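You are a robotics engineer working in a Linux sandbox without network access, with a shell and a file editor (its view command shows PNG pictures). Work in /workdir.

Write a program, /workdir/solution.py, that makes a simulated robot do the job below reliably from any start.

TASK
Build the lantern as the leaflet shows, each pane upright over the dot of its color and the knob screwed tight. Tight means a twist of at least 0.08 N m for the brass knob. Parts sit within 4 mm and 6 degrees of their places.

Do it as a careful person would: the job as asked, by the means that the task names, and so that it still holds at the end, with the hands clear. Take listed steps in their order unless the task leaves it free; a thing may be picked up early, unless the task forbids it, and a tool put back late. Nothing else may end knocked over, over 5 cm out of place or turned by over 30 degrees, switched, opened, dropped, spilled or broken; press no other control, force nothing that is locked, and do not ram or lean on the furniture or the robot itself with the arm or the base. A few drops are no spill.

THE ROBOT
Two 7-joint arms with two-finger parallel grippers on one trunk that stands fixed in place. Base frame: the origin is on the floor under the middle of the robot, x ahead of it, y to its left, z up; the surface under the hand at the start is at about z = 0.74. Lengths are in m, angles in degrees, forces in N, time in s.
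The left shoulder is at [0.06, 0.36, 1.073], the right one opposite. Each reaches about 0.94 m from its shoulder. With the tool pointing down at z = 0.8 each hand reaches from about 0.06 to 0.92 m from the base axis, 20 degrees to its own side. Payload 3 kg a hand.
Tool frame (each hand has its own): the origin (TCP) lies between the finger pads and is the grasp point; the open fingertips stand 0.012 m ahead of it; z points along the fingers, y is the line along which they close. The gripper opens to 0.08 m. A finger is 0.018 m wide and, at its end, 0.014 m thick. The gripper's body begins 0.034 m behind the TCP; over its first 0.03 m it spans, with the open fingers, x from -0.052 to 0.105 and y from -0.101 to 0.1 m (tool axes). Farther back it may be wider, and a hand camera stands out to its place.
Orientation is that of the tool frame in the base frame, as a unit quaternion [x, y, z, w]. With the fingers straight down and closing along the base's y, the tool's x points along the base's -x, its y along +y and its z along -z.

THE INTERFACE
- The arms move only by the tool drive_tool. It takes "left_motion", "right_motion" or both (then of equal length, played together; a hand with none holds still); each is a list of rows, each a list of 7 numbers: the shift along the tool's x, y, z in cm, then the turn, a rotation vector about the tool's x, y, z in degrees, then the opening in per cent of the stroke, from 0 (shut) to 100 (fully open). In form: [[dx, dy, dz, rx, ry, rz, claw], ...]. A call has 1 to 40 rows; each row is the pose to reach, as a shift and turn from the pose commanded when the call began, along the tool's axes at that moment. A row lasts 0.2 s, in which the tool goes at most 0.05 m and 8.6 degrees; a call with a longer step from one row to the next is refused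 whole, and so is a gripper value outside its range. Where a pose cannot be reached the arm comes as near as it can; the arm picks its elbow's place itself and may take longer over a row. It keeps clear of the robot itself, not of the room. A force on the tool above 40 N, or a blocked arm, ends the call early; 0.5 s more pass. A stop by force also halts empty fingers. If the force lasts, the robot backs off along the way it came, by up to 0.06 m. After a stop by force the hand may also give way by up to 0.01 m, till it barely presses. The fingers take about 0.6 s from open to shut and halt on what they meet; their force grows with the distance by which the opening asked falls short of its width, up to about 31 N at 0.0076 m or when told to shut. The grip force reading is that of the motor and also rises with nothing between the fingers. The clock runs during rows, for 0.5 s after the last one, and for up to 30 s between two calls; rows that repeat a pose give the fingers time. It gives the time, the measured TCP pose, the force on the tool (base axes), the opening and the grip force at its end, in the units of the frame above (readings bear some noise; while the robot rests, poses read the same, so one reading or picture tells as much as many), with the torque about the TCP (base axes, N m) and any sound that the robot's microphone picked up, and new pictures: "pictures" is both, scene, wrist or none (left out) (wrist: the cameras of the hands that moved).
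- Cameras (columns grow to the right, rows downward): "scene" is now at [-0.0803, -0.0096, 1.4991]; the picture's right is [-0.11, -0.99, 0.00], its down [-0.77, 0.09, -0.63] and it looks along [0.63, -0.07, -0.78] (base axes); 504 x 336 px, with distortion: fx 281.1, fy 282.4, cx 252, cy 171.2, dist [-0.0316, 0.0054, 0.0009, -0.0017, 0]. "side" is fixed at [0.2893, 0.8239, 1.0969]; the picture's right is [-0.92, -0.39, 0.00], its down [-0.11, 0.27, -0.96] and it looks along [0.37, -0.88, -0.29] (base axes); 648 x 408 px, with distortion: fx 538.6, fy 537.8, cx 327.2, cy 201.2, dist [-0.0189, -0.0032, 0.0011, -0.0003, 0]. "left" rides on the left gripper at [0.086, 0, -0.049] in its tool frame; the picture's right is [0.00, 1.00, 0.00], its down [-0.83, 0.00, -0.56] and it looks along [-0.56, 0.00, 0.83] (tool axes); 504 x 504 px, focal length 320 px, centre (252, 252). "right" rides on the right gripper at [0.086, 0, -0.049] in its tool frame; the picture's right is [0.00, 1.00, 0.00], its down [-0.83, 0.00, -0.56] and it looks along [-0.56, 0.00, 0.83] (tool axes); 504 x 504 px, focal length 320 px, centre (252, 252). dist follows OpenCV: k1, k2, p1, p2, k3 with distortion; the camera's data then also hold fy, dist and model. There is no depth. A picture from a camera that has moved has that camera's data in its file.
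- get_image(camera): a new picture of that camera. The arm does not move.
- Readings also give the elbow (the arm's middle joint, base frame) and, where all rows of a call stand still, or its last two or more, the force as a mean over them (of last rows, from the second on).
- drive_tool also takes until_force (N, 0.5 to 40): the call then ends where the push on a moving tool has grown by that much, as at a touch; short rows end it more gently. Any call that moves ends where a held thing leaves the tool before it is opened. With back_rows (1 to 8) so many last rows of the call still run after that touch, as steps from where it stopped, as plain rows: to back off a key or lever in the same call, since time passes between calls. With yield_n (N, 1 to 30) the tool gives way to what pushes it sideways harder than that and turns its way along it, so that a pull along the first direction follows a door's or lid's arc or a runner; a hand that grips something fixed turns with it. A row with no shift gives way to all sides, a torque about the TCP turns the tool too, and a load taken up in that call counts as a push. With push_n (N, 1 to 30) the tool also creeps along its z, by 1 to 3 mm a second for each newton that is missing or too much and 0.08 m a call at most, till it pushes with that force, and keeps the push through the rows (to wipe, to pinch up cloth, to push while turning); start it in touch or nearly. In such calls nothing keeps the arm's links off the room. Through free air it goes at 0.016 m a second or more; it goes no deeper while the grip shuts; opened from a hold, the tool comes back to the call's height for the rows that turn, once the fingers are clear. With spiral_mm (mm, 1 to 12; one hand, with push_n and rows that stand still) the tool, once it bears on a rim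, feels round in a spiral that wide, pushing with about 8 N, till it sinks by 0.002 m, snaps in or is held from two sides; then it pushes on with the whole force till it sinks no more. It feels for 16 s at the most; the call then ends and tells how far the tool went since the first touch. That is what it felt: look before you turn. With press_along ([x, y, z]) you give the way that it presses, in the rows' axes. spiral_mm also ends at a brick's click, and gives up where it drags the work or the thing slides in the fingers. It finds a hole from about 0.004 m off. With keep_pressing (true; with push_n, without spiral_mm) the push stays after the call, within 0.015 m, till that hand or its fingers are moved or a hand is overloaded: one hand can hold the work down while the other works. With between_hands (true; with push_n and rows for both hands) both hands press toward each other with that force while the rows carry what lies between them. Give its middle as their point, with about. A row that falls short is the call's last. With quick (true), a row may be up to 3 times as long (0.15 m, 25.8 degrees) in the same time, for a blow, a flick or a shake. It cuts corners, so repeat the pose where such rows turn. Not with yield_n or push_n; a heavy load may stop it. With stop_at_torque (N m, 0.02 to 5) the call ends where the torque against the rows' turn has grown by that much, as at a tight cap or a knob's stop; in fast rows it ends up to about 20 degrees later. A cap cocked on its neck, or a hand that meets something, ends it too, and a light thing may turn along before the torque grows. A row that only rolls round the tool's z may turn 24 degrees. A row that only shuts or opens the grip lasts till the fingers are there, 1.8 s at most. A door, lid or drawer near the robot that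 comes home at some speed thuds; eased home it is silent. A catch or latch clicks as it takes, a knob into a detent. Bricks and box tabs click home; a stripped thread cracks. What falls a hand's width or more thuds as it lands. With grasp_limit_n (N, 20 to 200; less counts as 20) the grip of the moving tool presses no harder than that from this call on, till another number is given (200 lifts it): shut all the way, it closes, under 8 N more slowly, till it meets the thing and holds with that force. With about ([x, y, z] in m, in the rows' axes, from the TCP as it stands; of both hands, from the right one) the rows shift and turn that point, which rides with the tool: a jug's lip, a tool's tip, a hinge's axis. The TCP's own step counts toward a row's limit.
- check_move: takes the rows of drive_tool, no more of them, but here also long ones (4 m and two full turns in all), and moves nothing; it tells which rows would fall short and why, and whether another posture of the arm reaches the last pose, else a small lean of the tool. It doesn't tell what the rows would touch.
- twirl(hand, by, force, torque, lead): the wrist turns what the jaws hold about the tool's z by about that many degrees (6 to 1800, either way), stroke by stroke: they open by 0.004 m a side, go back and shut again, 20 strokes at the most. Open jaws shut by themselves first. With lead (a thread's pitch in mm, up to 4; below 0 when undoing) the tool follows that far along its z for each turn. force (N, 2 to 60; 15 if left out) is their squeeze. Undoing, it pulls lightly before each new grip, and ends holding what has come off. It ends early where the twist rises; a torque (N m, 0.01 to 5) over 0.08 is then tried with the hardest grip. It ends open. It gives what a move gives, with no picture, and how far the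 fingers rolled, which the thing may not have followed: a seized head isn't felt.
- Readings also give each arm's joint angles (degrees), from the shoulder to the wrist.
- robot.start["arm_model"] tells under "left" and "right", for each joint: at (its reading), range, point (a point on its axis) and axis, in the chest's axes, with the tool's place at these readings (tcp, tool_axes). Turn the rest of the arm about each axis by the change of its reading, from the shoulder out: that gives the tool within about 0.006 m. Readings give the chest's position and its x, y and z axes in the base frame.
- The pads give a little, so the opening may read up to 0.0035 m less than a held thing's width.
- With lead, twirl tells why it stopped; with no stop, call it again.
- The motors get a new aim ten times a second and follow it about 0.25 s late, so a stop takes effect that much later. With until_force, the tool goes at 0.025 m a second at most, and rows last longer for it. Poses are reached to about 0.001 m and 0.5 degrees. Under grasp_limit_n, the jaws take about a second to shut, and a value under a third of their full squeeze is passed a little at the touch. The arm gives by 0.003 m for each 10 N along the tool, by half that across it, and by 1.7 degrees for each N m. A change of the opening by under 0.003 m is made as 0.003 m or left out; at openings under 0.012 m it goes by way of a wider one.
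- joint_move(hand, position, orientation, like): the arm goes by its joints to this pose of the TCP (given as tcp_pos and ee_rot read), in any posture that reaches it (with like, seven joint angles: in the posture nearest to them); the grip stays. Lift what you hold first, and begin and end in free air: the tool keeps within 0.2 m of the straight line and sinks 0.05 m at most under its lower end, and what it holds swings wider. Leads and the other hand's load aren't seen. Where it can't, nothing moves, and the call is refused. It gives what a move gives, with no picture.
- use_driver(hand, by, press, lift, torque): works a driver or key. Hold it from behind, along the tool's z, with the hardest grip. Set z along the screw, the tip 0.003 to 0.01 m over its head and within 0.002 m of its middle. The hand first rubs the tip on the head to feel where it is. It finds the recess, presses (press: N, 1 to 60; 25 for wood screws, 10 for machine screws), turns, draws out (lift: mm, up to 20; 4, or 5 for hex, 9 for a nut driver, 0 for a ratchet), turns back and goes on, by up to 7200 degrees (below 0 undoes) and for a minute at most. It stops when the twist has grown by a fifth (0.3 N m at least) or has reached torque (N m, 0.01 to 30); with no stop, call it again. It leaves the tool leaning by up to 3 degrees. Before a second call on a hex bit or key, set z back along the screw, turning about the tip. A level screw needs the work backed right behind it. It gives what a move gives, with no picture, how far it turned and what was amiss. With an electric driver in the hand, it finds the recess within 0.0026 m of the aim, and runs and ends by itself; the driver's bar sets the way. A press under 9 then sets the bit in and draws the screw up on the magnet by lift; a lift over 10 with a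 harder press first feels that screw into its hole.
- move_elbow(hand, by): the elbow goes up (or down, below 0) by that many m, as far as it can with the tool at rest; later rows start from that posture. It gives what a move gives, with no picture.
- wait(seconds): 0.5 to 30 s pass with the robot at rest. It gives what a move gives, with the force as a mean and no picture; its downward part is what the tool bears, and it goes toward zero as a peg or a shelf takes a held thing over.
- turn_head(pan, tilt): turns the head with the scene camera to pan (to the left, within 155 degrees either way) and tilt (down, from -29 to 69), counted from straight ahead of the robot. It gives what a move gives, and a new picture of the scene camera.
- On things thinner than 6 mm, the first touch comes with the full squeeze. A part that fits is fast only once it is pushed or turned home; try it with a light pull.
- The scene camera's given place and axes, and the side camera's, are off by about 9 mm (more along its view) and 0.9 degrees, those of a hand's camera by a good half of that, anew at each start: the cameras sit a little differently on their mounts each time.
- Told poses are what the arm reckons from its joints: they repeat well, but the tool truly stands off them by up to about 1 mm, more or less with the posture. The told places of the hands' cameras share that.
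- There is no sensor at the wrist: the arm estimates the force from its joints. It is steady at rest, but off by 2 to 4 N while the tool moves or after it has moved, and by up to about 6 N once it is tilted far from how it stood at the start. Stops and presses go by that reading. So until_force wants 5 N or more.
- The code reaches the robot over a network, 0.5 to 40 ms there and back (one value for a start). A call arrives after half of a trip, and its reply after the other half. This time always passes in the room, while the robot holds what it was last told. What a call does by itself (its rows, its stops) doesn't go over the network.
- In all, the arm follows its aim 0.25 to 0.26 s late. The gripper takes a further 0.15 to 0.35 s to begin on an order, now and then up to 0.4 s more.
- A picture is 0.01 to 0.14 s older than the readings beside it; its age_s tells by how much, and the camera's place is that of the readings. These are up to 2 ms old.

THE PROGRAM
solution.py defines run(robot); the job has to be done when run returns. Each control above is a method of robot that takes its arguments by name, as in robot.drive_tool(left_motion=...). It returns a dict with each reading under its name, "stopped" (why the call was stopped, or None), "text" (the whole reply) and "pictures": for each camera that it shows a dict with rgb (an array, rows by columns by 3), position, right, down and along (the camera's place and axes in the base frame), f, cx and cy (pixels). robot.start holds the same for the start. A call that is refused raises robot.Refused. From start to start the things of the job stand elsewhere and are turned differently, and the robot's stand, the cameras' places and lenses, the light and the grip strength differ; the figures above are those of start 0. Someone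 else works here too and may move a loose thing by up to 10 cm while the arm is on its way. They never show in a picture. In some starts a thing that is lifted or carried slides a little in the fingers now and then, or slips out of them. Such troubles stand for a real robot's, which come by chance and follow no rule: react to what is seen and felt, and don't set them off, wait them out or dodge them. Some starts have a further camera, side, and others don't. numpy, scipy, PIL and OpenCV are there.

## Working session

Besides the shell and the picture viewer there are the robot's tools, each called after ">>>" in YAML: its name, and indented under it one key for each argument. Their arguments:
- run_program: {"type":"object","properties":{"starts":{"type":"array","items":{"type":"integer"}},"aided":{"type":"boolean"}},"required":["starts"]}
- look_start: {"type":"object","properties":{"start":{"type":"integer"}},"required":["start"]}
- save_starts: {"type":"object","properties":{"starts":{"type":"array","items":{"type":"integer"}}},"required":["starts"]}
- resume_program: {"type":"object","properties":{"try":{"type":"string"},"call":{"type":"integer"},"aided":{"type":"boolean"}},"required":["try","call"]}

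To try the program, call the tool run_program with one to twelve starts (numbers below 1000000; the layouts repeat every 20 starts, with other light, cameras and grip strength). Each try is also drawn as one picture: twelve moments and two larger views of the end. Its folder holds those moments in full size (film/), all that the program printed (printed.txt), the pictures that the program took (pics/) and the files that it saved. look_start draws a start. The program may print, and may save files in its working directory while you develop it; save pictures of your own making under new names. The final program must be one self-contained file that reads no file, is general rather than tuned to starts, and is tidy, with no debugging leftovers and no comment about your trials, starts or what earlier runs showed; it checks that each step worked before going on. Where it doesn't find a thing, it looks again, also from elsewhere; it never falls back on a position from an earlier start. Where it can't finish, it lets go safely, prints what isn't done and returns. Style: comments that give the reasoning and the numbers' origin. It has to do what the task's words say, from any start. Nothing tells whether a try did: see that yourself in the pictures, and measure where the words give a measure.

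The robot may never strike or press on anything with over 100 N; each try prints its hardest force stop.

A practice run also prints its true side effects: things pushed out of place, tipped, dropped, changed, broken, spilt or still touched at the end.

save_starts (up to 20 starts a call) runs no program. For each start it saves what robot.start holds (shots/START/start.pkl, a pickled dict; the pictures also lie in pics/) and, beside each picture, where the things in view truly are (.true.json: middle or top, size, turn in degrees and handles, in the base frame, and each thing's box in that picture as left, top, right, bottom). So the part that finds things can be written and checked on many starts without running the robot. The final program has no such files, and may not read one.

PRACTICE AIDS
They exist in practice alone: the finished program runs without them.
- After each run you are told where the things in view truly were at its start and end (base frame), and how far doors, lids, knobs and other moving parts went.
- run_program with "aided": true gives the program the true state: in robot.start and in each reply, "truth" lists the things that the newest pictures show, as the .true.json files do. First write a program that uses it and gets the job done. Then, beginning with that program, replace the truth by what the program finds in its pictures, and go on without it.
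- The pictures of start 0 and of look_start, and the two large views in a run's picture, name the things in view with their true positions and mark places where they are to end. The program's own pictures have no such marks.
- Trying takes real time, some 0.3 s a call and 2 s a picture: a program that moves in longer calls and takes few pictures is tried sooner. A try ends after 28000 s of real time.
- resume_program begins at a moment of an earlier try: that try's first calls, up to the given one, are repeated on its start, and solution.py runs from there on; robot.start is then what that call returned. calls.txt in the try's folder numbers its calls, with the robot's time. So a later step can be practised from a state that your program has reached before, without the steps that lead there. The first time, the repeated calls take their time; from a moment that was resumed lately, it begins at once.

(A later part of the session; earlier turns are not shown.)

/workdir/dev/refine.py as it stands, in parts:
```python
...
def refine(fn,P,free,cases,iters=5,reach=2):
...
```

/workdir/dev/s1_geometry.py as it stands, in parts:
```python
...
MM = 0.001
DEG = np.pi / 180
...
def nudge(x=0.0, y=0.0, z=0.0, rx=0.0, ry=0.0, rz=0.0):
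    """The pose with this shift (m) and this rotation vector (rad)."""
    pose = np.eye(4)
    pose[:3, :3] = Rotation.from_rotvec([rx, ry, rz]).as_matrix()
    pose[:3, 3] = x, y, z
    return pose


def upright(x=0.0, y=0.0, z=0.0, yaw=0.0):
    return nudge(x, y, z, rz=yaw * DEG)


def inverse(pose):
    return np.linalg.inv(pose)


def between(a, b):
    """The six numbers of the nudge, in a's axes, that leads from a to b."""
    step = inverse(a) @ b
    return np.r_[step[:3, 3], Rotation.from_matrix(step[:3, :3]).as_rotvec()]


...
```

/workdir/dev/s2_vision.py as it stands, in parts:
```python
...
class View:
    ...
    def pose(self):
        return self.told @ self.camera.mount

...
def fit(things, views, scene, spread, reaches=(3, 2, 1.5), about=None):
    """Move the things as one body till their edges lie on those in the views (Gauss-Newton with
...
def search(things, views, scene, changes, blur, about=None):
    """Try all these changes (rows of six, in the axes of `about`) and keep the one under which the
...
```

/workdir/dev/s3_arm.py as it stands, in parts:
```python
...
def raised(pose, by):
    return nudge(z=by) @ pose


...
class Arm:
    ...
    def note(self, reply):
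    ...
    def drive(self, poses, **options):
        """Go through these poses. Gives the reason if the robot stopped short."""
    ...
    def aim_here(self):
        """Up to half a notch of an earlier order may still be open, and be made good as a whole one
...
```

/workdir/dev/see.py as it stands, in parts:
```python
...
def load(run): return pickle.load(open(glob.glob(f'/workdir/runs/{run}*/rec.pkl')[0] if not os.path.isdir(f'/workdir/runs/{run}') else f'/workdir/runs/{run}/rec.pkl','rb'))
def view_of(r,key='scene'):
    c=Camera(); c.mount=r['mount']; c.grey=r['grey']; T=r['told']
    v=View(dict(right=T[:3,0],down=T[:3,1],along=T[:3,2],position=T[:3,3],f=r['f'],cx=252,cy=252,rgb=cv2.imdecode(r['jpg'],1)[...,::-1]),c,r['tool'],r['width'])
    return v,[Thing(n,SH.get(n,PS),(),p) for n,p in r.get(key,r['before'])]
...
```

>>> run_program:
  starts: [9,10,11,12,13,14,15,16,17,18,19,20]

```text
start 9: the program ran to its end; ended at 855 s after 538 calls; force stops 0; side effects: none; picture: runs/027_start9/film.png
truly, at the start (base frame, m): lantern base middle [0.541, 0.142, 0.752], turned -3.0 degrees; brass cup middle [0.501, 0.379, 0.75], turned 0.0 degrees; battery tea light middle [0.374, 0.06, 0.763], turned -100.0 degrees; grooved post middle [0.638, 0.469, 0.807], turned -81.0 degrees; grooved post middle [0.646, 0.42, 0.807], turned -171.0 degrees; grooved post middle [0.653, 0.37, 0.807], turned -81.0 degrees; grooved post middle [0.661, 0.321, 0.807], turned -171.0 degrees; red heart pane middle [0.6, -0.13, 0.794], turned -76.0 degrees; yellow star pane middle [0.523, -0.149, 0.794], turned -76.0 degrees; green fir pane middle [0.639, -0.12, 0.794], turned -76.0 degrees; blue flower pane middle [0.561, -0.139, 0.794], turned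 -76.0 degrees; top frame middle [0.373, 0.344, 0.749], turned 99.0 degrees; copper roof middle [0.343, -0.242, 0.771], turned -22.0 degrees; brass knob middle [0.453, 0.019, 0.755], turned -164.0 degrees; pane block middle [0.581, -0.135, 0.749], turned -76.0 degrees; post block middle [0.65, 0.395, 0.75], turned -81.0 degrees
truly, at the end (base frame, m): lantern base middle [0.542, 0.143, 0.752], turned -4.0 degrees; brass cup middle [0.542, 0.143, 0.768], turned -19.0 degrees; battery tea light middle [0.542, 0.142, 0.785], turned -74.0 degrees; grooved post middle [0.493, 0.1, 0.809], turned -4.0 degrees; grooved post middle [0.585, 0.094, 0.809], turned 86.0 degrees; grooved post middle [0.499, 0.192, 0.809], turned -94.0 degrees; grooved post middle [0.591, 0.186, 0.809], turned 176.0 degrees; red heart pane middle [0.539, 0.097, 0.813], turned -4.0 degrees; yellow star pane middle [0.588, 0.139, 0.813], turned -94.0 degrees; green fir pane middle [0.546, 0.189, 0.813], turned -4.0 degrees; blue flower pane middle [0.496, 0.146, 0.813], turned -94.0 degrees; top frame middle [0.542, 0.143, 0.872], turned 86.0 degrees; copper roof middle [0.542, 0.143, 0.904], turned -3.0 degrees; brass knob middle [0.542, 0.143, 0.941], turned -167.0 degrees; post block middle [0.649, 0.395, 0.75], turned -81.0 degrees
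#16 LOWER cup short 4.1; #19 LOWER cup short 4.9; #107 screwed 2147.0

start 10: the program ran to its end; ended at 917 s after 585 calls; force stops 0; side effects: none; picture: runs/027_start10/film.png
truly, at the start (base frame, m): lantern base middle [0.677, -0.016, 0.752], turned -91.0 degrees; brass cup middle [0.483, 0.01, 0.75], turned 103.0 degrees; battery tea light middle [0.54, -0.096, 0.763], turned -96.0 degrees; grooved post middle [0.695, 0.246, 0.807], turned -89.0 degrees; grooved post middle [0.696, 0.196, 0.807], turned -179.0 degrees; grooved post middle [0.697, 0.146, 0.807], turned -89.0 degrees; grooved post middle [0.699, 0.096, 0.807], turned -179.0 degrees; red heart pane middle [0.658, -0.275, 0.794], turned -125.0 degrees; yellow star pane middle [0.593, -0.229, 0.794], turned -125.0 degrees; green fir pane middle [0.691, -0.298, 0.794], turned -125.0 degrees; blue flower pane middle [0.626, -0.252, 0.794], turned -125.0 degrees; top frame middle [0.531, 0.201, 0.749], turned -96.0 degrees; copper roof middle [0.664, -0.504, 0.771], turned 45.0 degrees; brass knob middle [0.433, -0.276, 0.755], turned 107.0 degrees; post block middle [0.697, 0.171, 0.75], turned -89.0 degrees; pane block middle [0.642, -0.264, 0.749], turned -125.0 degrees
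truly, at the end (base frame, m): lantern base middle [0.676, -0.016, 0.752], turned -92.0 degrees; brass cup middle [0.676, -0.016, 0.768], turned 95.0 degrees; battery tea light middle [0.677, -0.015, 0.785], turned -98.0 degrees; grooved post middle [0.632, 0.032, 0.809], turned -93.0 degrees; grooved post middle [0.724, 0.029, 0.809], turned 178.0 degrees; grooved post middle [0.629, -0.06, 0.809], turned -2.0 degrees; grooved post middle [0.721, -0.063, 0.809], turned 88.0 degrees; red heart pane middle [0.63, -0.014, 0.813], turned -92.0 degrees; yellow star pane middle [0.674, -0.062, 0.813], turned 177.0 degrees; green fir pane middle [0.722, -0.018, 0.813], turned -92.0 degrees; blue flower pane middle [0.678, 0.03, 0.813], turned -2.0 degrees; top frame middle [0.676, -0.015, 0.872], turned -92.0 degrees; copper roof middle [0.676, -0.015, 0.904], turned 88.0 degrees; brass knob middle [0.676, -0.015, 0.941], turned 134.0 degrees
#16 LOWER cup short 4.3; #19 LOWER cup short 4.5; #20 slide cup 0.86 [1.1 -0.2] -9.1; #26 LOWER cup short 5.0; #29 LOWER cup short 4.9; #30 slide cup 0.93 [0.1 -0.3] -3.2; #32 LOWER cup short 2.4; #87 LOWER blue pane short 108.5; #116 screwed 2161.0

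start 11: the program ran to its end; ended at 851 s after 519 calls; force stops 0; side effects: none; picture: runs/027_start11/film.png
truly, at the start (base frame, m): lantern base middle [0.54, -0.12, 0.752], turned 140.0 degrees; brass cup middle [0.547, 0.023, 0.75], turned -74.0 degrees; battery tea light middle [0.711, -0.161, 0.763], turned 159.0 degrees; grooved post middle [0.699, 0.197, 0.807], turned -87.0 degrees; grooved post middle [0.701, 0.147, 0.807], turned -177.0 degrees; grooved post middle [0.703, 0.097, 0.807], turned -87.0 degrees; grooved post middle [0.706, 0.047, 0.807], turned -177.0 degrees; red heart pane middle [0.679, -0.366, 0.794], turned -96.0 degrees; yellow star pane middle [0.6, -0.357, 0.794], turned -96.0 degrees; green fir pane middle [0.719, -0.371, 0.794], turned -96.0 degrees; blue flower pane middle [0.64, -0.362, 0.794], turned -96.0 degrees; top frame middle [0.493, 0.214, 0.749], turned 154.0 degrees; copper roof middle [0.481, -0.463, 0.771], turned -110.0 degrees; brass knob middle [0.397, -0.076, 0.755], turned 177.0 degrees; pane block middle [0.66, -0.364, 0.749], turned -96.0 degrees
truly, at the end (base frame, m): lantern base middle [0.54, -0.12, 0.752], turned 140.0 degrees; brass cup middle [0.54, -0.119, 0.768], turned -84.0 degrees; battery tea light middle [0.54, -0.119, 0.785], turned 164.0 degrees; grooved post middle [0.475, -0.126, 0.809], turned -40.0 degrees; grooved post middle [0.605, -0.114, 0.809], turned 140.0 degrees; grooved post middle [0.534, -0.055, 0.809], turned -130.0 degrees; grooved post middle [0.546, -0.185, 0.809], turned 50.0 degrees; red heart pane middle [0.569, -0.084, 0.813], turned -40.0 degrees; yellow star pane middle [0.505, -0.091, 0.813], turned -131.0 degrees; green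 fir pane middle [0.51, -0.155, 0.813], turned 139.0 degrees; blue flower pane middle [0.575, -0.15, 0.813], turned -131.0 degrees; top frame middle [0.54, -0.12, 0.872], turned 50.0 degrees; copper roof middle [0.54, -0.12, 0.904], turned -130.0 degrees; brass knob middle [0.54, -0.12, 0.941], turned -133.0 degrees; pane block middle [0.659, -0.364, 0.749], turned -96.0 degrees
#100 screwed 2154.0

start 12: the program ran to its end; ended at 930 s after 592 calls; force stops 0; side effects: none; picture: runs/027_start12/film.png
truly, at the start (base frame, m): lantern base middle [0.437, 0.015, 0.752], turned 156.0 degrees; brass cup middle [0.448, 0.164, 0.75], turned 173.0 degrees; battery tea light middle [0.694, -0.114, 0.763], turned -154.0 degrees; grooved post middle [0.644, 0.241, 0.807], turned -80.0 degrees; grooved post middle [0.652, 0.191, 0.807], turned -170.0 degrees; grooved post middle [0.661, 0.142, 0.807], turned -80.0 degrees; grooved post middle [0.669, 0.093, 0.807], turned -170.0 degrees; red heart pane middle [0.535, -0.179, 0.794], turned -103.0 degrees; yellow star pane middle [0.457, -0.161, 0.794], turned -103.0 degrees; green fir pane middle [0.574, -0.188, 0.794], turned -103.0 degrees; blue flower pane middle [0.496, -0.17, 0.794], turned -103.0 degrees; top frame middle [0.435, 0.388, 0.749], turned -164.0 degrees; copper roof middle [0.439, -0.451, 0.771], turned -9.0 degrees; brass knob middle [0.653, -0.035, 0.755], turned 14.0 degrees; pane block middle [0.515, -0.174, 0.749], turned -103.0 degrees; post block middle [0.657, 0.167, 0.75], turned -80.0 degrees
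truly, at the end (base frame, m): lantern base middle [0.437, 0.015, 0.752], turned 156.0 degrees; brass cup middle [0.437, 0.015, 0.768], turned 164.0 degrees; battery tea light middle [0.437, 0.016, 0.785], turned -164.0 degrees; grooved post middle [0.376, -0.008, 0.809], turned -25.0 degrees; grooved post middle [0.46, -0.046, 0.809], turned 65.0 degrees; grooved post middle [0.414, 0.076, 0.809], turned -115.0 degrees; grooved post middle [0.498, 0.038, 0.809], turned 155.0 degrees; red heart pane middle [0.456, 0.057, 0.813], turned 155.0 degrees; yellow star pane middle [0.396, 0.035, 0.813], turned -115.0 degrees; green fir pane middle [0.417, -0.026, 0.813], turned -25.0 degrees; blue flower pane middle [0.479, -0.004, 0.813], turned -115.0 degrees; top frame middle [0.437, 0.015, 0.872], turned 155.0 degrees; copper roof middle [0.437, 0.015, 0.904], turned 66.0 degrees; brass knob middle [0.437, 0.015, 0.941], turned -11.0 degrees
#72 LOWER blue pane short 108.2; #75 LOWER blue pane short 108.4; #77 slide blue pane 0.89 [-2.1 1.9] -1.6; #110 moved knob 96; #116 slide knob 0.85 [-2.3 1.6] 0.7; #117 screwed 2145.0

start 13: the program ran to its end; ended at 544 s after 414 calls; force stops 0; side effects: none; picture: runs/027_start13/film.png
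truly, at the start (base frame, m): lantern base middle [0.688, -0.024, 0.752], turned 1.0 degrees; brass cup middle [0.7, 0.108, 0.75], turned 12.0 degrees; battery tea light middle [0.468, -0.454, 0.763], turned 94.0 degrees; grooved post middle [0.751, 0.351, 0.807], turned -120.0 degrees; grooved post middle [0.726, 0.307, 0.807], turned 150.0 degrees; grooved post middle [0.701, 0.264, 0.807], turned -120.0 degrees; grooved post middle [0.676, 0.221, 0.807], turned 150.0 degrees; red heart pane middle [0.705, -0.218, 0.794], turned -88.0 degrees; yellow star pane middle [0.625, -0.22, 0.794], turned -88.0 degrees; green fir pane middle [0.745, -0.217, 0.794], turned -88.0 degrees; blue flower pane middle [0.665, -0.219, 0.794], turned -88.0 degrees; top frame middle [0.519, 0.313, 0.749], turned 131.0 degrees; copper roof middle [0.597, -0.411, 0.771], turned 125.0 degrees; brass knob middle [0.527, -0.027, 0.755], turned -152.0 degrees; post block middle [0.713, 0.286, 0.75], turned -120.0 degrees; pane block middle [0.685, -0.219, 0.749], turned -88.0 degrees
truly, at the end (base frame, m): lantern base middle [0.687, -0.024, 0.752], turned 1.0 degrees; brass cup middle [0.687, -0.024, 0.768], turned 58.0 degrees; battery tea light middle [0.688, -0.023, 0.785], turned 155.0 degrees; grooved post middle [0.641, 0.021, 0.809], turned -89.0 degrees; grooved post middle [0.734, 0.023, 0.81], turned -179.0 degrees; grooved post middle [0.642, -0.071, 0.809], turned 1.0 degrees; grooved post middle [0.734, -0.069, 0.809], turned 91.0 degrees; red heart pane middle [0.689, -0.07, 0.813], turned -179.0 degrees; yellow star pane middle [0.734, -0.023, 0.813], turned -90.0 degrees; green fir pane middle [0.687, 0.023, 0.813], turned 1.0 degrees; blue flower pane middle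 [0.641, -0.024, 0.813], turned -89.0 degrees; top frame middle [0.686, 0.021, 0.881], turned 96.0 degrees; copper roof middle [0.597, -0.411, 0.771], turned 125.0 degrees; brass knob middle [0.527, -0.027, 0.755], turned -152.0 degrees; pane block middle [0.685, -0.219, 0.749], turned -88.0 degrees; leaflet middle [0.918, -0.085, 0.873], turned -92.0 degrees
Not finished: the left arm was stopped on its way
#16 LOWER cup short 4.4; #79 DROP top frame 4.9s after grip at [0.631 -0.010 0.923] w 0.0

start 14: the program ran to its end; ended at 234 s after 180 calls; force stops 0; side effects: none; picture: runs/027_start14/film.png
truly, at the start (base frame, m): lantern base middle [0.607, -0.001, 0.752], turned -56.0 degrees; brass cup middle [0.704, 0.223, 0.75], turned 12.0 degrees; battery tea light middle [0.426, -0.112, 0.763], turned -79.0 degrees; grooved post middle [0.527, 0.338, 0.807], turned -76.0 degrees; grooved post middle [0.539, 0.289, 0.807], turned -166.0 degrees; grooved post middle [0.551, 0.241, 0.807], turned -76.0 degrees; grooved post middle [0.563, 0.192, 0.807], turned -166.0 degrees; red heart pane middle [0.52, -0.267, 0.794], turned -69.0 degrees; yellow star pane middle [0.446, -0.296, 0.794], turned -69.0 degrees; green fir pane middle [0.558, -0.252, 0.794], turned -69.0 degrees; blue flower pane middle [0.483, -0.281, 0.794], turned -69.0 degrees; top frame middle [0.403, 0.185, 0.749], turned -88.0 degrees; copper roof middle [0.582, -0.473, 0.771], turned -19.0 degrees; brass knob middle [0.394, 0.017, 0.755], turned 14.0 degrees; pane block middle [0.502, -0.274, 0.749], turned -69.0 degrees; post block middle [0.545, 0.265, 0.75], turned -76.0 degrees
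truly, at the end (base frame, m): lantern base middle [0.608, 0.0, 0.752], turned -56.0 degrees; brass cup middle [0.608, 0.0, 0.768], turned 46.0 degrees; battery tea light middle [0.608, -0.001, 0.785], turned -64.0 degrees; grooved post middle [0.503, 0.174, 0.764], turned -69.0 degrees; grooved post middle [0.539, 0.289, 0.807], turned -166.0 degrees; grooved post middle [0.551, 0.241, 0.807], turned -76.0 degrees; grooved post middle [0.563, 0.192, 0.807], turned -166.0 degrees; red heart pane middle [0.52, -0.267, 0.794], turned -69.0 degrees; yellow star pane middle [0.446, -0.296, 0.794], turned -69.0 degrees; green fir pane middle [0.558, -0.252, 0.794], turned -69.0 degrees; blue flower pane middle [0.483, -0.281, 0.794], turned -69.0 degrees; top frame middle [0.403, 0.185, 0.749], turned -88.0 degrees; copper roof middle [0.582, -0.473, 0.771], turned -19.0 degrees; brass knob middle [0.394, 0.017, 0.755], turned 14.0 degrees; post block middle [0.545, 0.265, 0.75], turned -76.0 degrees; leaflet middle [0.853, -0.09, 0.873], turned -96.0 degrees
Not finished: the left arm was stopped on its way
#16 LOWER cup short 4.4; #23 moved tea light 79; #35 SOUND ['heard: thud']; #35 DROP post 5.2s after grip at [0.570 0.076 1.009] w 0.0

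start 15: the program ran to its end; ended at 416 s after 310 calls; force stops 0; side effects: none; picture: runs/027_start15/film.png
truly, at the start (base frame, m): lantern base middle [0.599, -0.067, 0.752], turned 63.0 degrees; brass cup middle [0.396, -0.125, 0.75], turned -36.0 degrees; battery tea light middle [0.419, -0.52, 0.763], turned 160.0 degrees; grooved post middle [0.676, 0.264, 0.807], turned -116.0 degrees; grooved post middle [0.653, 0.219, 0.807], turned 154.0 degrees; grooved post middle [0.631, 0.175, 0.807], turned -116.0 degrees; grooved post middle [0.609, 0.13, 0.807], turned 154.0 degrees; red heart pane middle [0.598, -0.352, 0.794], turned -87.0 degrees; yellow star pane middle [0.518, -0.357, 0.794], turned -87.0 degrees; green fir pane middle [0.638, -0.35, 0.794], turned -87.0 degrees; blue flower pane middle [0.558, -0.354, 0.794], turned -87.0 degrees; top frame middle [0.432, 0.193, 0.749], turned 155.0 degrees; copper roof middle [0.423, -0.33, 0.771], turned -95.0 degrees; brass knob middle [0.456, -0.041, 0.755], turned -109.0 degrees; post block middle [0.642, 0.197, 0.75], turned -116.0 degrees; pane block middle [0.578, -0.353, 0.749], turned -87.0 degrees
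truly, at the end (base frame, m): lantern base middle [0.599, -0.067, 0.752], turned 63.0 degrees; brass cup middle [0.599, -0.067, 0.768], turned -17.0 degrees; battery tea light middle [0.598, -0.066, 0.785], turned -137.0 degrees; grooved post middle [0.579, -0.005, 0.809], turned -116.0 degrees; grooved post middle [0.661, -0.046, 0.809], turned 153.0 degrees; grooved post middle [0.537, -0.087, 0.809], turned -27.0 degrees; grooved post middle [0.62, -0.128, 0.809], turned 63.0 degrees; red heart pane middle [0.598, -0.352, 0.794], turned -87.0 degrees; yellow star pane middle [0.62, -0.025, 0.813], turned 154.0 degrees; green fir pane middle [0.638, -0.35, 0.794], turned -87.0 degrees; blue flower pane middle [0.558, -0.354, 0.794], turned -87.0 degrees; top frame middle [0.432, 0.193, 0.749], turned 155.0 degrees; copper roof middle [0.423, -0.33, 0.771], turned -95.0 degrees; brass knob middle [0.456, -0.041, 0.755], turned -109.0 degrees; pane block middle [0.578, -0.353, 0.749], turned -87.0 degrees
Not finished: the right arm was stopped on its way
#59 DROP blue pane 1.4s after grip at [0.557 -0.355 0.932] w 0.0

start 16: the program ran to its end; ended at 905 s after 558 calls; force stops 0; side effects: none; picture: runs/027_start16/film.png
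truly, at the start (base frame, m): lantern base middle [0.495, 0.044, 0.752], turned 20.0 degrees; brass cup middle [0.423, -0.106, 0.75], turned 67.0 degrees; battery tea light middle [0.338, -0.17, 0.763], turned -55.0 degrees; grooved post middle [0.599, 0.323, 0.807], turned -64.0 degrees; grooved post middle [0.621, 0.278, 0.807], turned -154.0 degrees; grooved post middle [0.643, 0.233, 0.807], turned -64.0 degrees; grooved post middle [0.665, 0.188, 0.807], turned -154.0 degrees; red heart pane middle [0.61, -0.211, 0.794], turned -113.0 degrees; yellow star pane middle [0.537, -0.179, 0.794], turned -113.0 degrees; green fir pane middle [0.647, -0.227, 0.794], turned -113.0 degrees; blue flower pane middle [0.574, -0.195, 0.794], turned -113.0 degrees; top frame middle [0.474, 0.351, 0.749], turned -88.0 degrees; copper roof middle [0.468, -0.416, 0.771], turned -142.0 degrees; brass knob middle [0.428, -0.185, 0.755], turned -29.0 degrees; pane block middle [0.592, -0.203, 0.749], turned -113.0 degrees; post block middle [0.632, 0.256, 0.75], turned -64.0 degrees
truly, at the end (base frame, m): lantern base middle [0.495, 0.044, 0.752], turned 20.0 degrees; brass cup middle [0.496, 0.044, 0.768], turned 87.0 degrees; battery tea light middle [0.496, 0.044, 0.785], turned -36.0 degrees; grooved post middle [0.468, -0.014, 0.809], turned 20.0 degrees; grooved post middle [0.554, 0.017, 0.809], turned 110.0 degrees; grooved post middle [0.436, 0.072, 0.809], turned -70.0 degrees; grooved post middle [0.523, 0.103, 0.809], turned -160.0 degrees; red heart pane middle [0.51, 0.001, 0.813], turned -160.0 degrees; yellow star pane middle [0.539, 0.059, 0.813], turned -71.0 degrees; green fir pane middle [0.48, 0.088, 0.813], turned 20.0 degrees; blue flower pane middle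 [0.452, 0.028, 0.813], turned -70.0 degrees; top frame middle [0.495, 0.044, 0.872], turned -70.0 degrees; copper roof middle [0.495, 0.044, 0.904], turned -70.0 degrees; brass knob middle [0.495, 0.044, 0.941], turned -9.0 degrees
#16 LOWER cup short 4.5; #56 slide green pane 0.78 [1.6 2.0] -0.6; #57 slide green pane 0.88 [-2.2 3.2] 0.9; #68 LOWER red pane short 4.5; #69 slide red pane 0.87 [1.8 2.3] -0.7; #72 LOWER red pane short 2.5; #103 moved knob 87; #108 screwed 2141.0

start 17: the program ran to its end; ended at 592 s after 467 calls; force stops 0; side effects: none; picture: runs/027_start17/film.png
truly, at the start (base frame, m): lantern base middle [0.645, 0.057, 0.752], turned -104.0 degrees; brass cup middle [0.469, 0.122, 0.75], turned -125.0 degrees; battery tea light middle [0.414, 0.201, 0.763], turned 56.0 degrees; grooved post middle [0.666, 0.37, 0.807], turned -77.0 degrees; grooved post middle [0.677, 0.322, 0.807], turned -167.0 degrees; grooved post middle [0.688, 0.273, 0.807], turned -77.0 degrees; grooved post middle [0.699, 0.224, 0.807], turned -167.0 degrees; red heart pane middle [0.545, -0.176, 0.794], turned -121.0 degrees; yellow star pane middle [0.477, -0.136, 0.794], turned -121.0 degrees; green fir pane middle [0.58, -0.197, 0.794], turned -121.0 degrees; blue flower pane middle [0.511, -0.156, 0.794], turned -121.0 degrees; top frame middle [0.501, 0.326, 0.749], turned 106.0 degrees; copper roof middle [0.687, -0.354, 0.771], turned 68.0 degrees; brass knob middle [0.509, -0.037, 0.755], turned -20.0 degrees; post block middle [0.682, 0.297, 0.75], turned -77.0 degrees; pane block middle [0.528, -0.166, 0.749], turned -121.0 degrees
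truly, at the end (base frame, m): lantern base middle [0.645, 0.057, 0.752], turned -104.0 degrees; brass cup middle [0.645, 0.057, 0.768], turned -109.0 degrees; battery tea light middle [0.645, 0.056, 0.785], turned 57.0 degrees; grooved post middle [0.589, 0.024, 0.809], turned -14.0 degrees; grooved post middle [0.678, 0.001, 0.809], turned 75.0 degrees; grooved post middle [0.612, 0.113, 0.809], turned -105.0 degrees; grooved post middle [0.701, 0.09, 0.809], turned 165.0 degrees; red heart pane middle [0.6, 0.069, 0.813], turned -104.0 degrees; yellow star pane middle [0.634, 0.012, 0.813], turned -15.0 degrees; green fir pane middle [0.69, 0.045, 0.813], turned -104.0 degrees; blue flower pane middle [0.656, 0.101, 0.813], turned -14.0 degrees; top frame middle [0.645, 0.057, 0.872], turned 75.0 degrees; copper roof middle [0.69, -0.355, 0.771], turned 70.0 degrees; brass knob middle [0.509, -0.037, 0.755], turned -20.0 degrees; pane block middle [0.528, -0.166, 0.749], turned -121.0 degrees
Not finished: the right arm was stopped on its way
#94 DROP roof 1.4s after grip at [0.687 -0.354 0.904] w 0.0

start 18: the program ran to its end; ended at 288 s after 214 calls; force stops 0; side effects: none; picture: runs/027_start18/film.png
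truly, at the start (base frame, m): lantern base middle [0.702, -0.013, 0.752], turned 86.0 degrees; brass cup middle [0.464, 0.009, 0.75], turned -117.0 degrees; battery tea light middle [0.637, -0.407, 0.763], turned -90.0 degrees; grooved post middle [0.742, 0.256, 0.807], turned -105.0 degrees; grooved post middle [0.729, 0.208, 0.807], turned 165.0 degrees; grooved post middle [0.716, 0.159, 0.807], turned -105.0 degrees; grooved post middle [0.703, 0.111, 0.807], turned 165.0 degrees; red heart pane middle [0.684, -0.19, 0.794], turned -95.0 degrees; yellow star pane middle [0.604, -0.183, 0.794], turned -95.0 degrees; green fir pane middle [0.723, -0.193, 0.794], turned -95.0 degrees; blue flower pane middle [0.644, -0.186, 0.794], turned -95.0 degrees; top frame middle [0.553, 0.228, 0.749], turned 25.0 degrees; copper roof middle [0.57, -0.515, 0.771], turned 20.0 degrees; brass knob middle [0.534, -0.357, 0.755], turned -121.0 degrees; pane block middle [0.664, -0.188, 0.749], turned -95.0 degrees; post block middle [0.723, 0.184, 0.75], turned -105.0 degrees
truly, at the end (base frame, m): lantern base middle [0.702, -0.014, 0.752], turned 86.0 degrees; brass cup middle [0.702, -0.014, 0.768], turned -80.0 degrees; battery tea light middle [0.703, -0.014, 0.785], turned -19.0 degrees; grooved post middle [0.742, 0.256, 0.807], turned -105.0 degrees; grooved post middle [0.728, 0.208, 0.808], turned 167.0 degrees; grooved post middle [0.716, 0.159, 0.807], turned -105.0 degrees; grooved post middle [0.745, -0.064, 0.809], turned 86.0 degrees; red heart pane middle [0.684, -0.19, 0.794], turned -95.0 degrees; yellow star pane middle [0.604, -0.183, 0.794], turned -95.0 degrees; green fir pane middle [0.723, -0.193, 0.794], turned -95.0 degrees; blue flower pane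 middle [0.644, -0.186, 0.794], turned -95.0 degrees; top frame middle [0.553, 0.228, 0.749], turned 25.0 degrees; copper roof middle [0.57, -0.515, 0.771], turned 20.0 degrees; brass knob middle [0.534, -0.357, 0.755], turned -121.0 degrees; post block middle [0.723, 0.184, 0.75], turned -105.0 degrees; leaflet middle [0.898, 0.039, 0.873], turned -92.0 degrees
Not finished: the left arm was stopped on its way
#17 LOWER cup short 4.8; #21 LOWER cup short 5.1; #41 DROP post 1.4s after grip at [0.730 0.208 0.984] w 0.0

start 19: the program ran to its end; ended at 101 s after 70 calls; force stops 0; side effects: none; picture: runs/027_start19/film.png
truly, at the start (base frame, m): lantern base middle [0.576, 0.085, 0.752], turned -55.0 degrees; brass cup middle [0.461, 0.289, 0.75], turned 104.0 degrees; battery tea light middle [0.673, -0.322, 0.763], turned -6.0 degrees; grooved post middle [0.739, 0.416, 0.807], turned -100.0 degrees; grooved post middle [0.731, 0.367, 0.807], turned 170.0 degrees; grooved post middle [0.722, 0.318, 0.807], turned -100.0 degrees; grooved post middle [0.713, 0.269, 0.807], turned 170.0 degrees; red heart pane middle [0.7, -0.195, 0.794], turned -101.0 degrees; yellow star pane middle [0.621, -0.18, 0.794], turned -101.0 degrees; green fir pane middle [0.739, -0.203, 0.794], turned -101.0 degrees; blue flower pane middle [0.66, -0.188, 0.794], turned -101.0 degrees; top frame middle [0.484, 0.474, 0.749], turned -26.0 degrees; copper roof middle [0.473, -0.257, 0.771], turned 140.0 degrees; brass knob middle [0.572, -0.083, 0.755], turned -130.0 degrees; pane block middle [0.68, -0.191, 0.749], turned -101.0 degrees; post block middle [0.726, 0.342, 0.75], turned -100.0 degrees
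truly, at the end (base frame, m): lantern base middle [0.576, 0.085, 0.752], turned -55.0 degrees; brass cup middle [0.461, 0.288, 0.75], turned 100.0 degrees; battery tea light middle [0.673, -0.322, 0.763], turned -6.0 degrees; grooved post middle [0.739, 0.416, 0.807], turned -100.0 degrees; grooved post middle [0.731, 0.367, 0.807], turned 170.0 degrees; grooved post middle [0.722, 0.318, 0.807], turned -100.0 degrees; grooved post middle [0.713, 0.269, 0.807], turned 170.0 degrees; red heart pane middle [0.7, -0.195, 0.794], turned -101.0 degrees; yellow star pane middle [0.621, -0.18, 0.794], turned -101.0 degrees; green fir pane middle [0.739, -0.203, 0.794], turned -101.0 degrees; blue flower pane middle [0.66, -0.188, 0.794], turned -101.0 degrees; top frame middle [0.484, 0.474, 0.749], turned -26.0 degrees; copper roof middle [0.473, -0.257, 0.771], turned 140.0 degrees; brass knob middle [0.572, -0.083, 0.755], turned -130.0 degrees; post block middle [0.726, 0.342, 0.75], turned -100.0 degrees
Not finished: the left arm was stopped on its way
#13 SOUND ['heard: thud']; #13 DROP cup 2.0s after grip at [0.461 0.290 0.916] w 0.0

start 20: the program ran to its end; ended at 882 s after 528 calls; force stops 0; side effects: none; picture: runs/027_start20/film.png
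truly, at the start (base frame, m): lantern base middle [0.643, 0.018, 0.752], turned -62.0 degrees; brass cup middle [0.412, -0.093, 0.75], turned 155.0 degrees; battery tea light middle [0.493, 0.027, 0.763], turned -83.0 degrees; grooved post middle [0.65, 0.375, 0.807], turned -108.0 degrees; grooved post middle [0.634, 0.327, 0.807], turned 162.0 degrees; grooved post middle [0.619, 0.28, 0.807], turned -108.0 degrees; grooved post middle [0.603, 0.232, 0.807], turned 162.0 degrees; red heart pane middle [0.625, -0.19, 0.794], turned -118.0 degrees; yellow star pane middle [0.554, -0.152, 0.794], turned -118.0 degrees; green fir pane middle [0.66, -0.209, 0.794], turned -118.0 degrees; blue flower pane middle [0.589, -0.171, 0.794], turned -118.0 degrees; top frame middle [0.442, 0.209, 0.749], turned 10.0 degrees; copper roof middle [0.521, -0.434, 0.771], turned 78.0 degrees; brass knob middle [0.453, -0.338, 0.755], turned -110.0 degrees; pane block middle [0.607, -0.181, 0.749], turned -118.0 degrees; post block middle [0.627, 0.304, 0.75], turned -108.0 degrees
truly, at the end (base frame, m): lantern base middle [0.643, 0.018, 0.752], turned -62.0 degrees; brass cup middle [0.643, 0.018, 0.768], turned -173.0 degrees; battery tea light middle [0.643, 0.019, 0.785], turned -99.0 degrees; grooved post middle [0.624, -0.044, 0.809], turned 29.0 degrees; grooved post middle [0.661, 0.081, 0.809], turned -152.0 degrees; grooved post middle [0.705, 0.0, 0.809], turned 118.0 degrees; grooved post middle [0.58, 0.037, 0.809], turned -62.0 degrees; red heart pane middle [0.602, -0.004, 0.813], turned 118.0 degrees; yellow star pane middle [0.664, -0.023, 0.813], turned -152.0 degrees; green fir pane middle [0.683, 0.04, 0.813], turned -61.0 degrees; blue flower pane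 middle [0.62, 0.059, 0.813], turned 29.0 degrees; top frame middle [0.643, 0.018, 0.872], turned 29.0 degrees; copper roof middle [0.643, 0.018, 0.904], turned 119.0 degrees; brass knob middle [0.643, 0.018, 0.941], turned -82.0 degrees; post block middle [0.627, 0.304, 0.75], turned -108.0 degrees
#14 moved cup 58; #102 screwed 2162.0
```

```bash
cd /workdir; grep -n "joint_move" runs/027_start9/calls.txt | head -2; for s in 9 10 13 14 16 18; do grep -E "cup z|TAKE cup|part off" runs/027_start$s/log.txt | awk '/TAKE cup/{print} /part off/{l=$0} /cup z/{if(l)print l; l=""; print}' | cut -c8-150 | sed 's/stopped in row//; s/(left hand): //; s/(right hand): //' | head -5; done
```

```text
82:82 110.2 s joint_move
96:96 124.5 s joint_move
#11 TAKE cup left roll -3 pitch -0 [0.503 0.381 0.740]
#16    part off goal [0.2 -0.2 8.9][0.12 0.16 0.03]
#16   left feel  err [0.3 0.1 -3.3][-0.12 -0.20 0.00] F [-4.4, -0.4, 4.9] w 0.0458 cup z 22.1
#19    part off goal [0.5 0.4 9.4][-0.11 0.06 0.02]
#19   left feel  err [0.2 -0.0 -3.5][-0.10 0.06 -0.16] F [-4.2, -1.7, 6.4] w 0.0458 cup z 22.9
#11 TAKE cup right roll -11 pitch -0 [0.483 0.010 0.740]
#16    part off goal [0.0 0.1 9.2][-0.15 0.06 -0.34]
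#16   right feel  err [0.3 -0.2 -3.0][0.25 0.05 0.00] F [-2.3, -1.1, 6.4] w 0.0462 cup z 22.3
#19    part off goal [0.3 0.2 9.4][-0.05 -0.15 0.19]
#19   right feel  err [0.1 0.5 -3.2][0.16 -0.02 0.00] F [-3.2, 0.0, 4.6] w 0.0462 cup z 22.5
#11 TAKE cup left roll -54 pitch -0 [0.699 0.109 0.740]
#16    part off goal [-0.1 -0.3 9.0][-0.07 -0.08 0.09]
#16   left feel  err [0.3 0.2 -3.3][-0.14 -0.18 -0.00] F [-5.4, 3.6, 4.9] w 0.046 cup z 22.4
#19    part off goal [-0.0 0.4 9.0][0.13 -0.10 0.21]
#19   left feel  err [0.0 0.2 0.3][0.00 0.00 0.00] F [0.0, -0.8, -1.2] w 0.046 cup z 18.7
#11 TAKE cup left roll -78 pitch -0 [0.704 0.221 0.740]
#16    part off goal [0.5 0.2 8.8][0.04 0.23 0.05]
#16   left feel  err [0.0 -0.3 -3.6][-0.16 0.02 -0.09] F [-3.5, 1.2, 6.8] w 0.046 cup z 22.4
#16   left MOVE  err [-0.1 -0.2 3.7][0.16 -0.02 0.09] F [-0.7, -0.6, -1.5] w 0.046 cup z 38.7
#19    part off goal [0.2 0.1 9.3][0.14 0.16 0.05]
#11 TAKE cup right roll -5 pitch -0 [0.422 -0.107 0.740]
#16    part off goal [0.6 0.0 9.1][-0.31 0.10 0.04]
#16   right feel  err [0.1 -0.0 -3.4][0.25 -0.07 -0.00] F [-3.5, -2.4, 6.8] w 0.0462 cup z 22.5
#19    part off goal [-0.4 -0.4 9.2][0.18 -0.12 0.04]
#19   right feel  err [0.0 -0.2 -0.1][-0.08 -0.08 0.00] F [-1.5, -1.0, -1.0] w 0.0462 cup z 19.3
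#11 TAKE cup right roll -57 pitch -0 [0.465 0.009 0.740]
#17    part off goal [0.2 -0.1 8.4][0.02 0.03 0.32]
#17   right feel  err [-0.0 0.0 -3.4][0.07 -0.09 -0.00] F [-3.0, -2.3, 6.9] w 0.0462 cup z 22.8
#17   right MOVE  err [0.2 0.0 3.9][-0.07 0.09 0.00] F [0.0, -0.5, -2.0] w 0.0462 cup z 38.9
#21    part off goal [0.4 -0.1 8.2][0.27 0.19 -0.26]
```

```bash
cd /workdir; cat > /tmp/t.py <<'E'
exec(open('/workdir/dev/refine.py').read())
import re
for f in sorted(glob.glob('runs/02[67]_*/log.txt')):
    run=f.split('/')[1]; L=open(f).read()
    m=re.search(r'#(\d+)  PUT cup',L)
    if not m: continue
    rec=load(run); i=int(m[1]); v,sc=view_of(rec[i]); base=[t for t in sc if t.name=='base'][0]; cup=[t for t in sc if t.name=='cup'][0]
    fit([base],[v],sc,[MM,MM,MM,0,0,DEG]); cup.pose=base.pose@upright(z=.018); fit([cup],[v],sc,[MM,MM,0,0,0,0])
    R=v.fingers.pose[:3,:3]; d=(cup.at-base.at)@R*1000
    F=[np.array(eval(x))@R for x in re.findall(r'F (\[[^\]]*\]) w \S+ cup z 2[2-4]',L)]
    # the hold at the last look before the first lowering, against the hold at the grip
    h=[k for k in range(len(rec)) if rec[k]['held']=='cup']; 
    H=[(inverse(rec[k]['tool'])@[p for n,p in rec[k][key] if n=='cup'][0])[:3,3]*1000 for k,key in ((h[0],'before'),(h[0],'scene'),(h[2],'scene'))]
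    zb=[p for n,p in rec[h[2]]['scene'] if n=='base'][0][2,3]*1000-740
    print(run[4:],'seated',d[:2],'hold',H[0][[0,2]],H[1][[0,2]],H[2][[0,2]],'zb %.1f'%zb,'F',*[x[:2].round(0) for x in F[:3]])
E
python /tmp/t.py
```

```text
start1 seated [ 0.07 -0.06] hold [-0.28 19.69] [-0.06 19.4 ] [ 0.15 19.39] zb 0.1 F
start2 seated [ 0.07 -0.06] hold [ 0.33 19.77] [ 0.31 20.13] [ 1.   19.86] zb 0.3 F
start3 seated [ 0.04 -0.29] hold [ 0.41 21.28] [ 0.42 21.3 ] [ 0.74 21.06] zb 0.4 F
start4 seated [ 0.02 -0.03] hold [ 0.43 20.08] [ 0.06 20.03] [ 0.25 19.77] zb 0.5 F
start5 seated [-0.36 -0.  ] hold [ 0.35 19.89] [ 0.47 20.19] [ 0.37 20.12] zb -0.1 F [2. 4.]
start6 seated [-0.03 -0.18] hold [ 0.3 20. ] [ 0.32 19.37] [ 0.67 19.41] zb 0.4 F
start7 seated [-0.11  0.05] hold [ 0.03 20.2 ] [-0.16 20.34] [-0.03 20.28] zb -0.1 F [6. 1.]
start8 seated [-0.1   0.08] hold [-0.89 21.03] [-0.49 21.08] [-0.61 20.63] zb 0.1 F
start10 seated [3.21 0.4 ] hold [ 0.83 20.94] [ 0.53 20.69] [ 1.04 20.79] zb 0.2 F [3. 2.] [2. 3.] [5. 3.]
start11 seated [ 0.1  -0.53] hold [-0.81 21.53] [-0.39 21.3 ] [-0.18 21.31] zb 0.2 F
start12 seated [0.03 0.13] hold [-0.29 20.87] [-0.12 20.72] [ 0.07 20.66] zb 0.6 F
start13 seated [0.39 0.04] hold [-0.73 21.41] [-1.08 21.61] [-0.75 21.36] zb 0.2 F [ 5. -4.]
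start14 seated [0.22 0.2 ] hold [ 0.31 20.99] [-0.14 20.53] [ 0.54 20.39] zb 0.6 F [ 1. -4.]
start15 seated [0.05 0.01] hold [-0.41 20.44] [-0.45 20.12] [-0.3  20.06] zb 0.1 F
start16 seated [-0.19 -0.6 ] hold [ 0.53 21.19] [ 0.61 20.94] [ 1.24 20.53] zb 0.5 F [2. 4.]
start17 seated [-0.24  0.04] hold [ 0.45 21.11] [ 0.37 21.16] [ 0.83 20.87] zb 0.2 F
start18 seated [ 0.05 -0.05] hold [-0.16 21.18] [ 0.66 20.99] [ 0.77 20.98] zb 0.8 F [3. 2.] [6. 3.]
start20 seated [0.07 0.43] hold [-0.36 21.54] [-1.18 23.4 ] [ 0.01 22.47] zb 0.4 F
start9 seated [-0.3  -0.25] hold [ 0.22 19.42] [-0.08 19.19] [ 0.12 19.41] zb 0.0 F [ 2. -4.] [ 0. -5.]
```

```bash
cd /workdir; (cat dev/s1_geometry.py dev/s2_vision.py dev/s3_arm.py; cat <<'E'
def run(robot):
    np.set_printoptions(suppress=True,precision=1,linewidth=200)
    arm=Arm(robot,'left'); arm.claw=0.0; C0=arm.pose
    def home(i=0,j=0):
        arm.drive([raised(arm.pose,9*MM)]*2); arm.aim_here()
        arm.drive([nudge(i*MM,j*MM)@C0]*3); arm.aim_here(); return arm.pose
    def rep(tag,r,S):
        arm.note(r); print(tag,'from',(S-C0)[:2,3]*1000,'to',(arm.pose-C0)[:3,3]*1000,between(C0,arm.pose)[3:]/DEG,r['left_contact_force'],(r['stopped'] or '')[:90],'t %.0f'%r['t'])
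    down=[[0,0,.1*z,0,0,0,0] for z in range(1,9)]
    for i,j in ((0,0),(1,0),(0,1),(-1,0)):
        S=home(i,j); rep('plain',robot.drive_tool(left_motion=down),S)
        S=home(i,j); rep('yield',robot.drive_tool(left_motion=down+down[-1:]*4,yield_n=2),S)
        S=home(i,j); robot.drive_tool(left_motion=down[:2]); r=robot.drive_tool(left_motion=[[0]*7]*3,push_n=8,spiral_mm=2); rep('spiral',r,S)
    print(r['text'][-500:])
E
) > solution.py
```

```text
(no output)
```

>>> resume_program:
  try: "027_start9"
  call: 82

```text
start 9: the program ran to its end; ended at 192 s after 64 calls; force stops 0; side effects: lantern cup is still touched; picture: runs/028_start9/film.png
truly, at the start (base frame, m): lantern base middle [0.541, 0.142, 0.752], turned -3.0 degrees; brass cup middle [0.501, 0.379, 0.75], turned 0.0 degrees; battery tea light middle [0.374, 0.06, 0.763], turned -100.0 degrees; grooved post middle [0.638, 0.469, 0.807], turned -81.0 degrees; grooved post middle [0.646, 0.42, 0.807], turned -171.0 degrees; grooved post middle [0.653, 0.37, 0.807], turned -81.0 degrees; grooved post middle [0.661, 0.321, 0.807], turned -171.0 degrees; red heart pane middle [0.6, -0.13, 0.794], turned -76.0 degrees; yellow star pane middle [0.523, -0.149, 0.794], turned -76.0 degrees; green fir pane middle [0.639, -0.12, 0.794], turned -76.0 degrees; blue flower pane middle [0.561, -0.139, 0.794], turned -76.0 degrees; top frame middle [0.373, 0.344, 0.749], turned 99.0 degrees; copper roof middle [0.343, -0.242, 0.771], turned -22.0 degrees; brass knob middle [0.453, 0.019, 0.755], turned -164.0 degrees; pane block middle [0.581, -0.135, 0.749], turned -76.0 degrees; post block middle [0.65, 0.395, 0.75], turned -81.0 degrees
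truly, at the end (base frame, m): lantern base middle [0.539, 0.142, 0.752], turned -2.0 degrees; brass cup middle [0.539, 0.142, 0.768], turned -18.0 degrees; battery tea light middle [0.374, 0.06, 0.763], turned -100.0 degrees; grooved post middle [0.638, 0.469, 0.807], turned -81.0 degrees; grooved post middle [0.646, 0.42, 0.807], turned -171.0 degrees; grooved post middle [0.653, 0.37, 0.807], turned -81.0 degrees; grooved post middle [0.661, 0.321, 0.807], turned -171.0 degrees; red heart pane middle [0.6, -0.13, 0.794], turned -76.0 degrees; yellow star pane middle [0.523, -0.149, 0.794], turned -76.0 degrees; green fir pane middle [0.639, -0.12, 0.794], turned -76.0 degrees; blue flower pane middle [0.561, -0.139, 0.794], turned -76.0 degrees; top frame middle [0.373, 0.344, 0.749], turned 99.0 degrees; copper roof middle [0.343, -0.242, 0.771], turned -22.0 degrees; brass knob middle [0.453, 0.019, 0.755], turned -164.0 degrees; post block middle [0.65, 0.395, 0.75], turned -81.0 degrees; pane block middle [0.581, -0.135, 0.749], turned -76.0 degrees
plain from [-0.1 -0.1] to [-0.1  0.3 -4.2] [-0.  -0.3  0.1] [-4.2, 0.7, 5.4]  t 116
yield from [-0.2 -0.6] to [-0.5  0.  -5. ] [ 0.4  0.4 -0.5] [-1.2, -1.2, -3.5]  t 122
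spiral from [ 0.6 -0.1] to [-1.3  0.3 -8.7] [-0.3  0.2 -0. ] [-1.5, -2.3, 0.0] stopped in row 3 (left hand): it sank and bears again, or is held from two sides; the comm t 129
plain from [0.8 0.3] to [ 1.2 -0.1 -3.2] [-0.8 -0.2  0. ] [-4.8, -0.4, 10.1]  t 135
yield from [ 0.5 -0.1] to [-0.8  0.5 -3.3] [-0.6 -0.1  0. ] [-0.6, -2.5, -1.7]  t 141
spiral from [1.2 0. ] to [-1.9 -0.8 -8.8] [-0.2  0.9  0.2] [-2.7, -0.5, -0.9] stopped in row 3 (left hand): it sank and bears again, or is held from two sides; the comm t 152
plain from [-0.2  1.1] to [ 0.3  0.  -3.5] [-0.3 -0.1  0.2] [-3.9, -2.3, 7.7]  t 157
yield from [0.3 1.4] to [-0.5  1.7 -3.1] [-0.2  0.1  0.1] [-1.6, -0.8, -1.6]  t 164
spiral from [-0.2  1.4] to [-3.   1.4 -9.6] [-0.6  0.4 -0.3] [-1.3, -2.0, -1.2] stopped in row 3 (left hand): it sank and bears again, or is held from two sides; the comm t 172
plain from [-1.   0.2] to [-0.4 -0.2 -3.4] [-0.5  0.  -0.3] [-2.7, 2.0, 6.8]  t 178
yield from [-0.9  0.5] to [-2.   1.5 -3.8] [-0.2  0.5 -0.7] [0.2, -1.3, -3.6]  t 184
spiral from [-1.   0.1] to [-2.8  0.3 -9.1] [-0.4  0.7 -0. ] [-1.6, -0.6, -4.0] stopped in row 3 (left hand): it sank and bears again, or is held from two sides; the comm t 192
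ce: 0.0
right_joint angles: [-7.3, -34.7, -2.0, 144.6, -0.9, 70.1, -8.4]
right_elbow: [-0.0521, -0.3491, 1.3801]
left joints allow a turn about the tool's z of: [210.0, -200.0]
the left tool went since the first touch: [-0.002, 0.0007, -0.0055]
chest position: [-0.0, 0.0001, 1.073]
chest axes: [[1.0, 0.0, 0.0], [0.0, 1.0, 0.0], [0.0, 0.0, 1.0]]
head pan, tilt: [12.8, 50.8]
stopped in row 3 (left hand): it sank and bears again, or is held from two sides; the commanded pose is now the measured one
```

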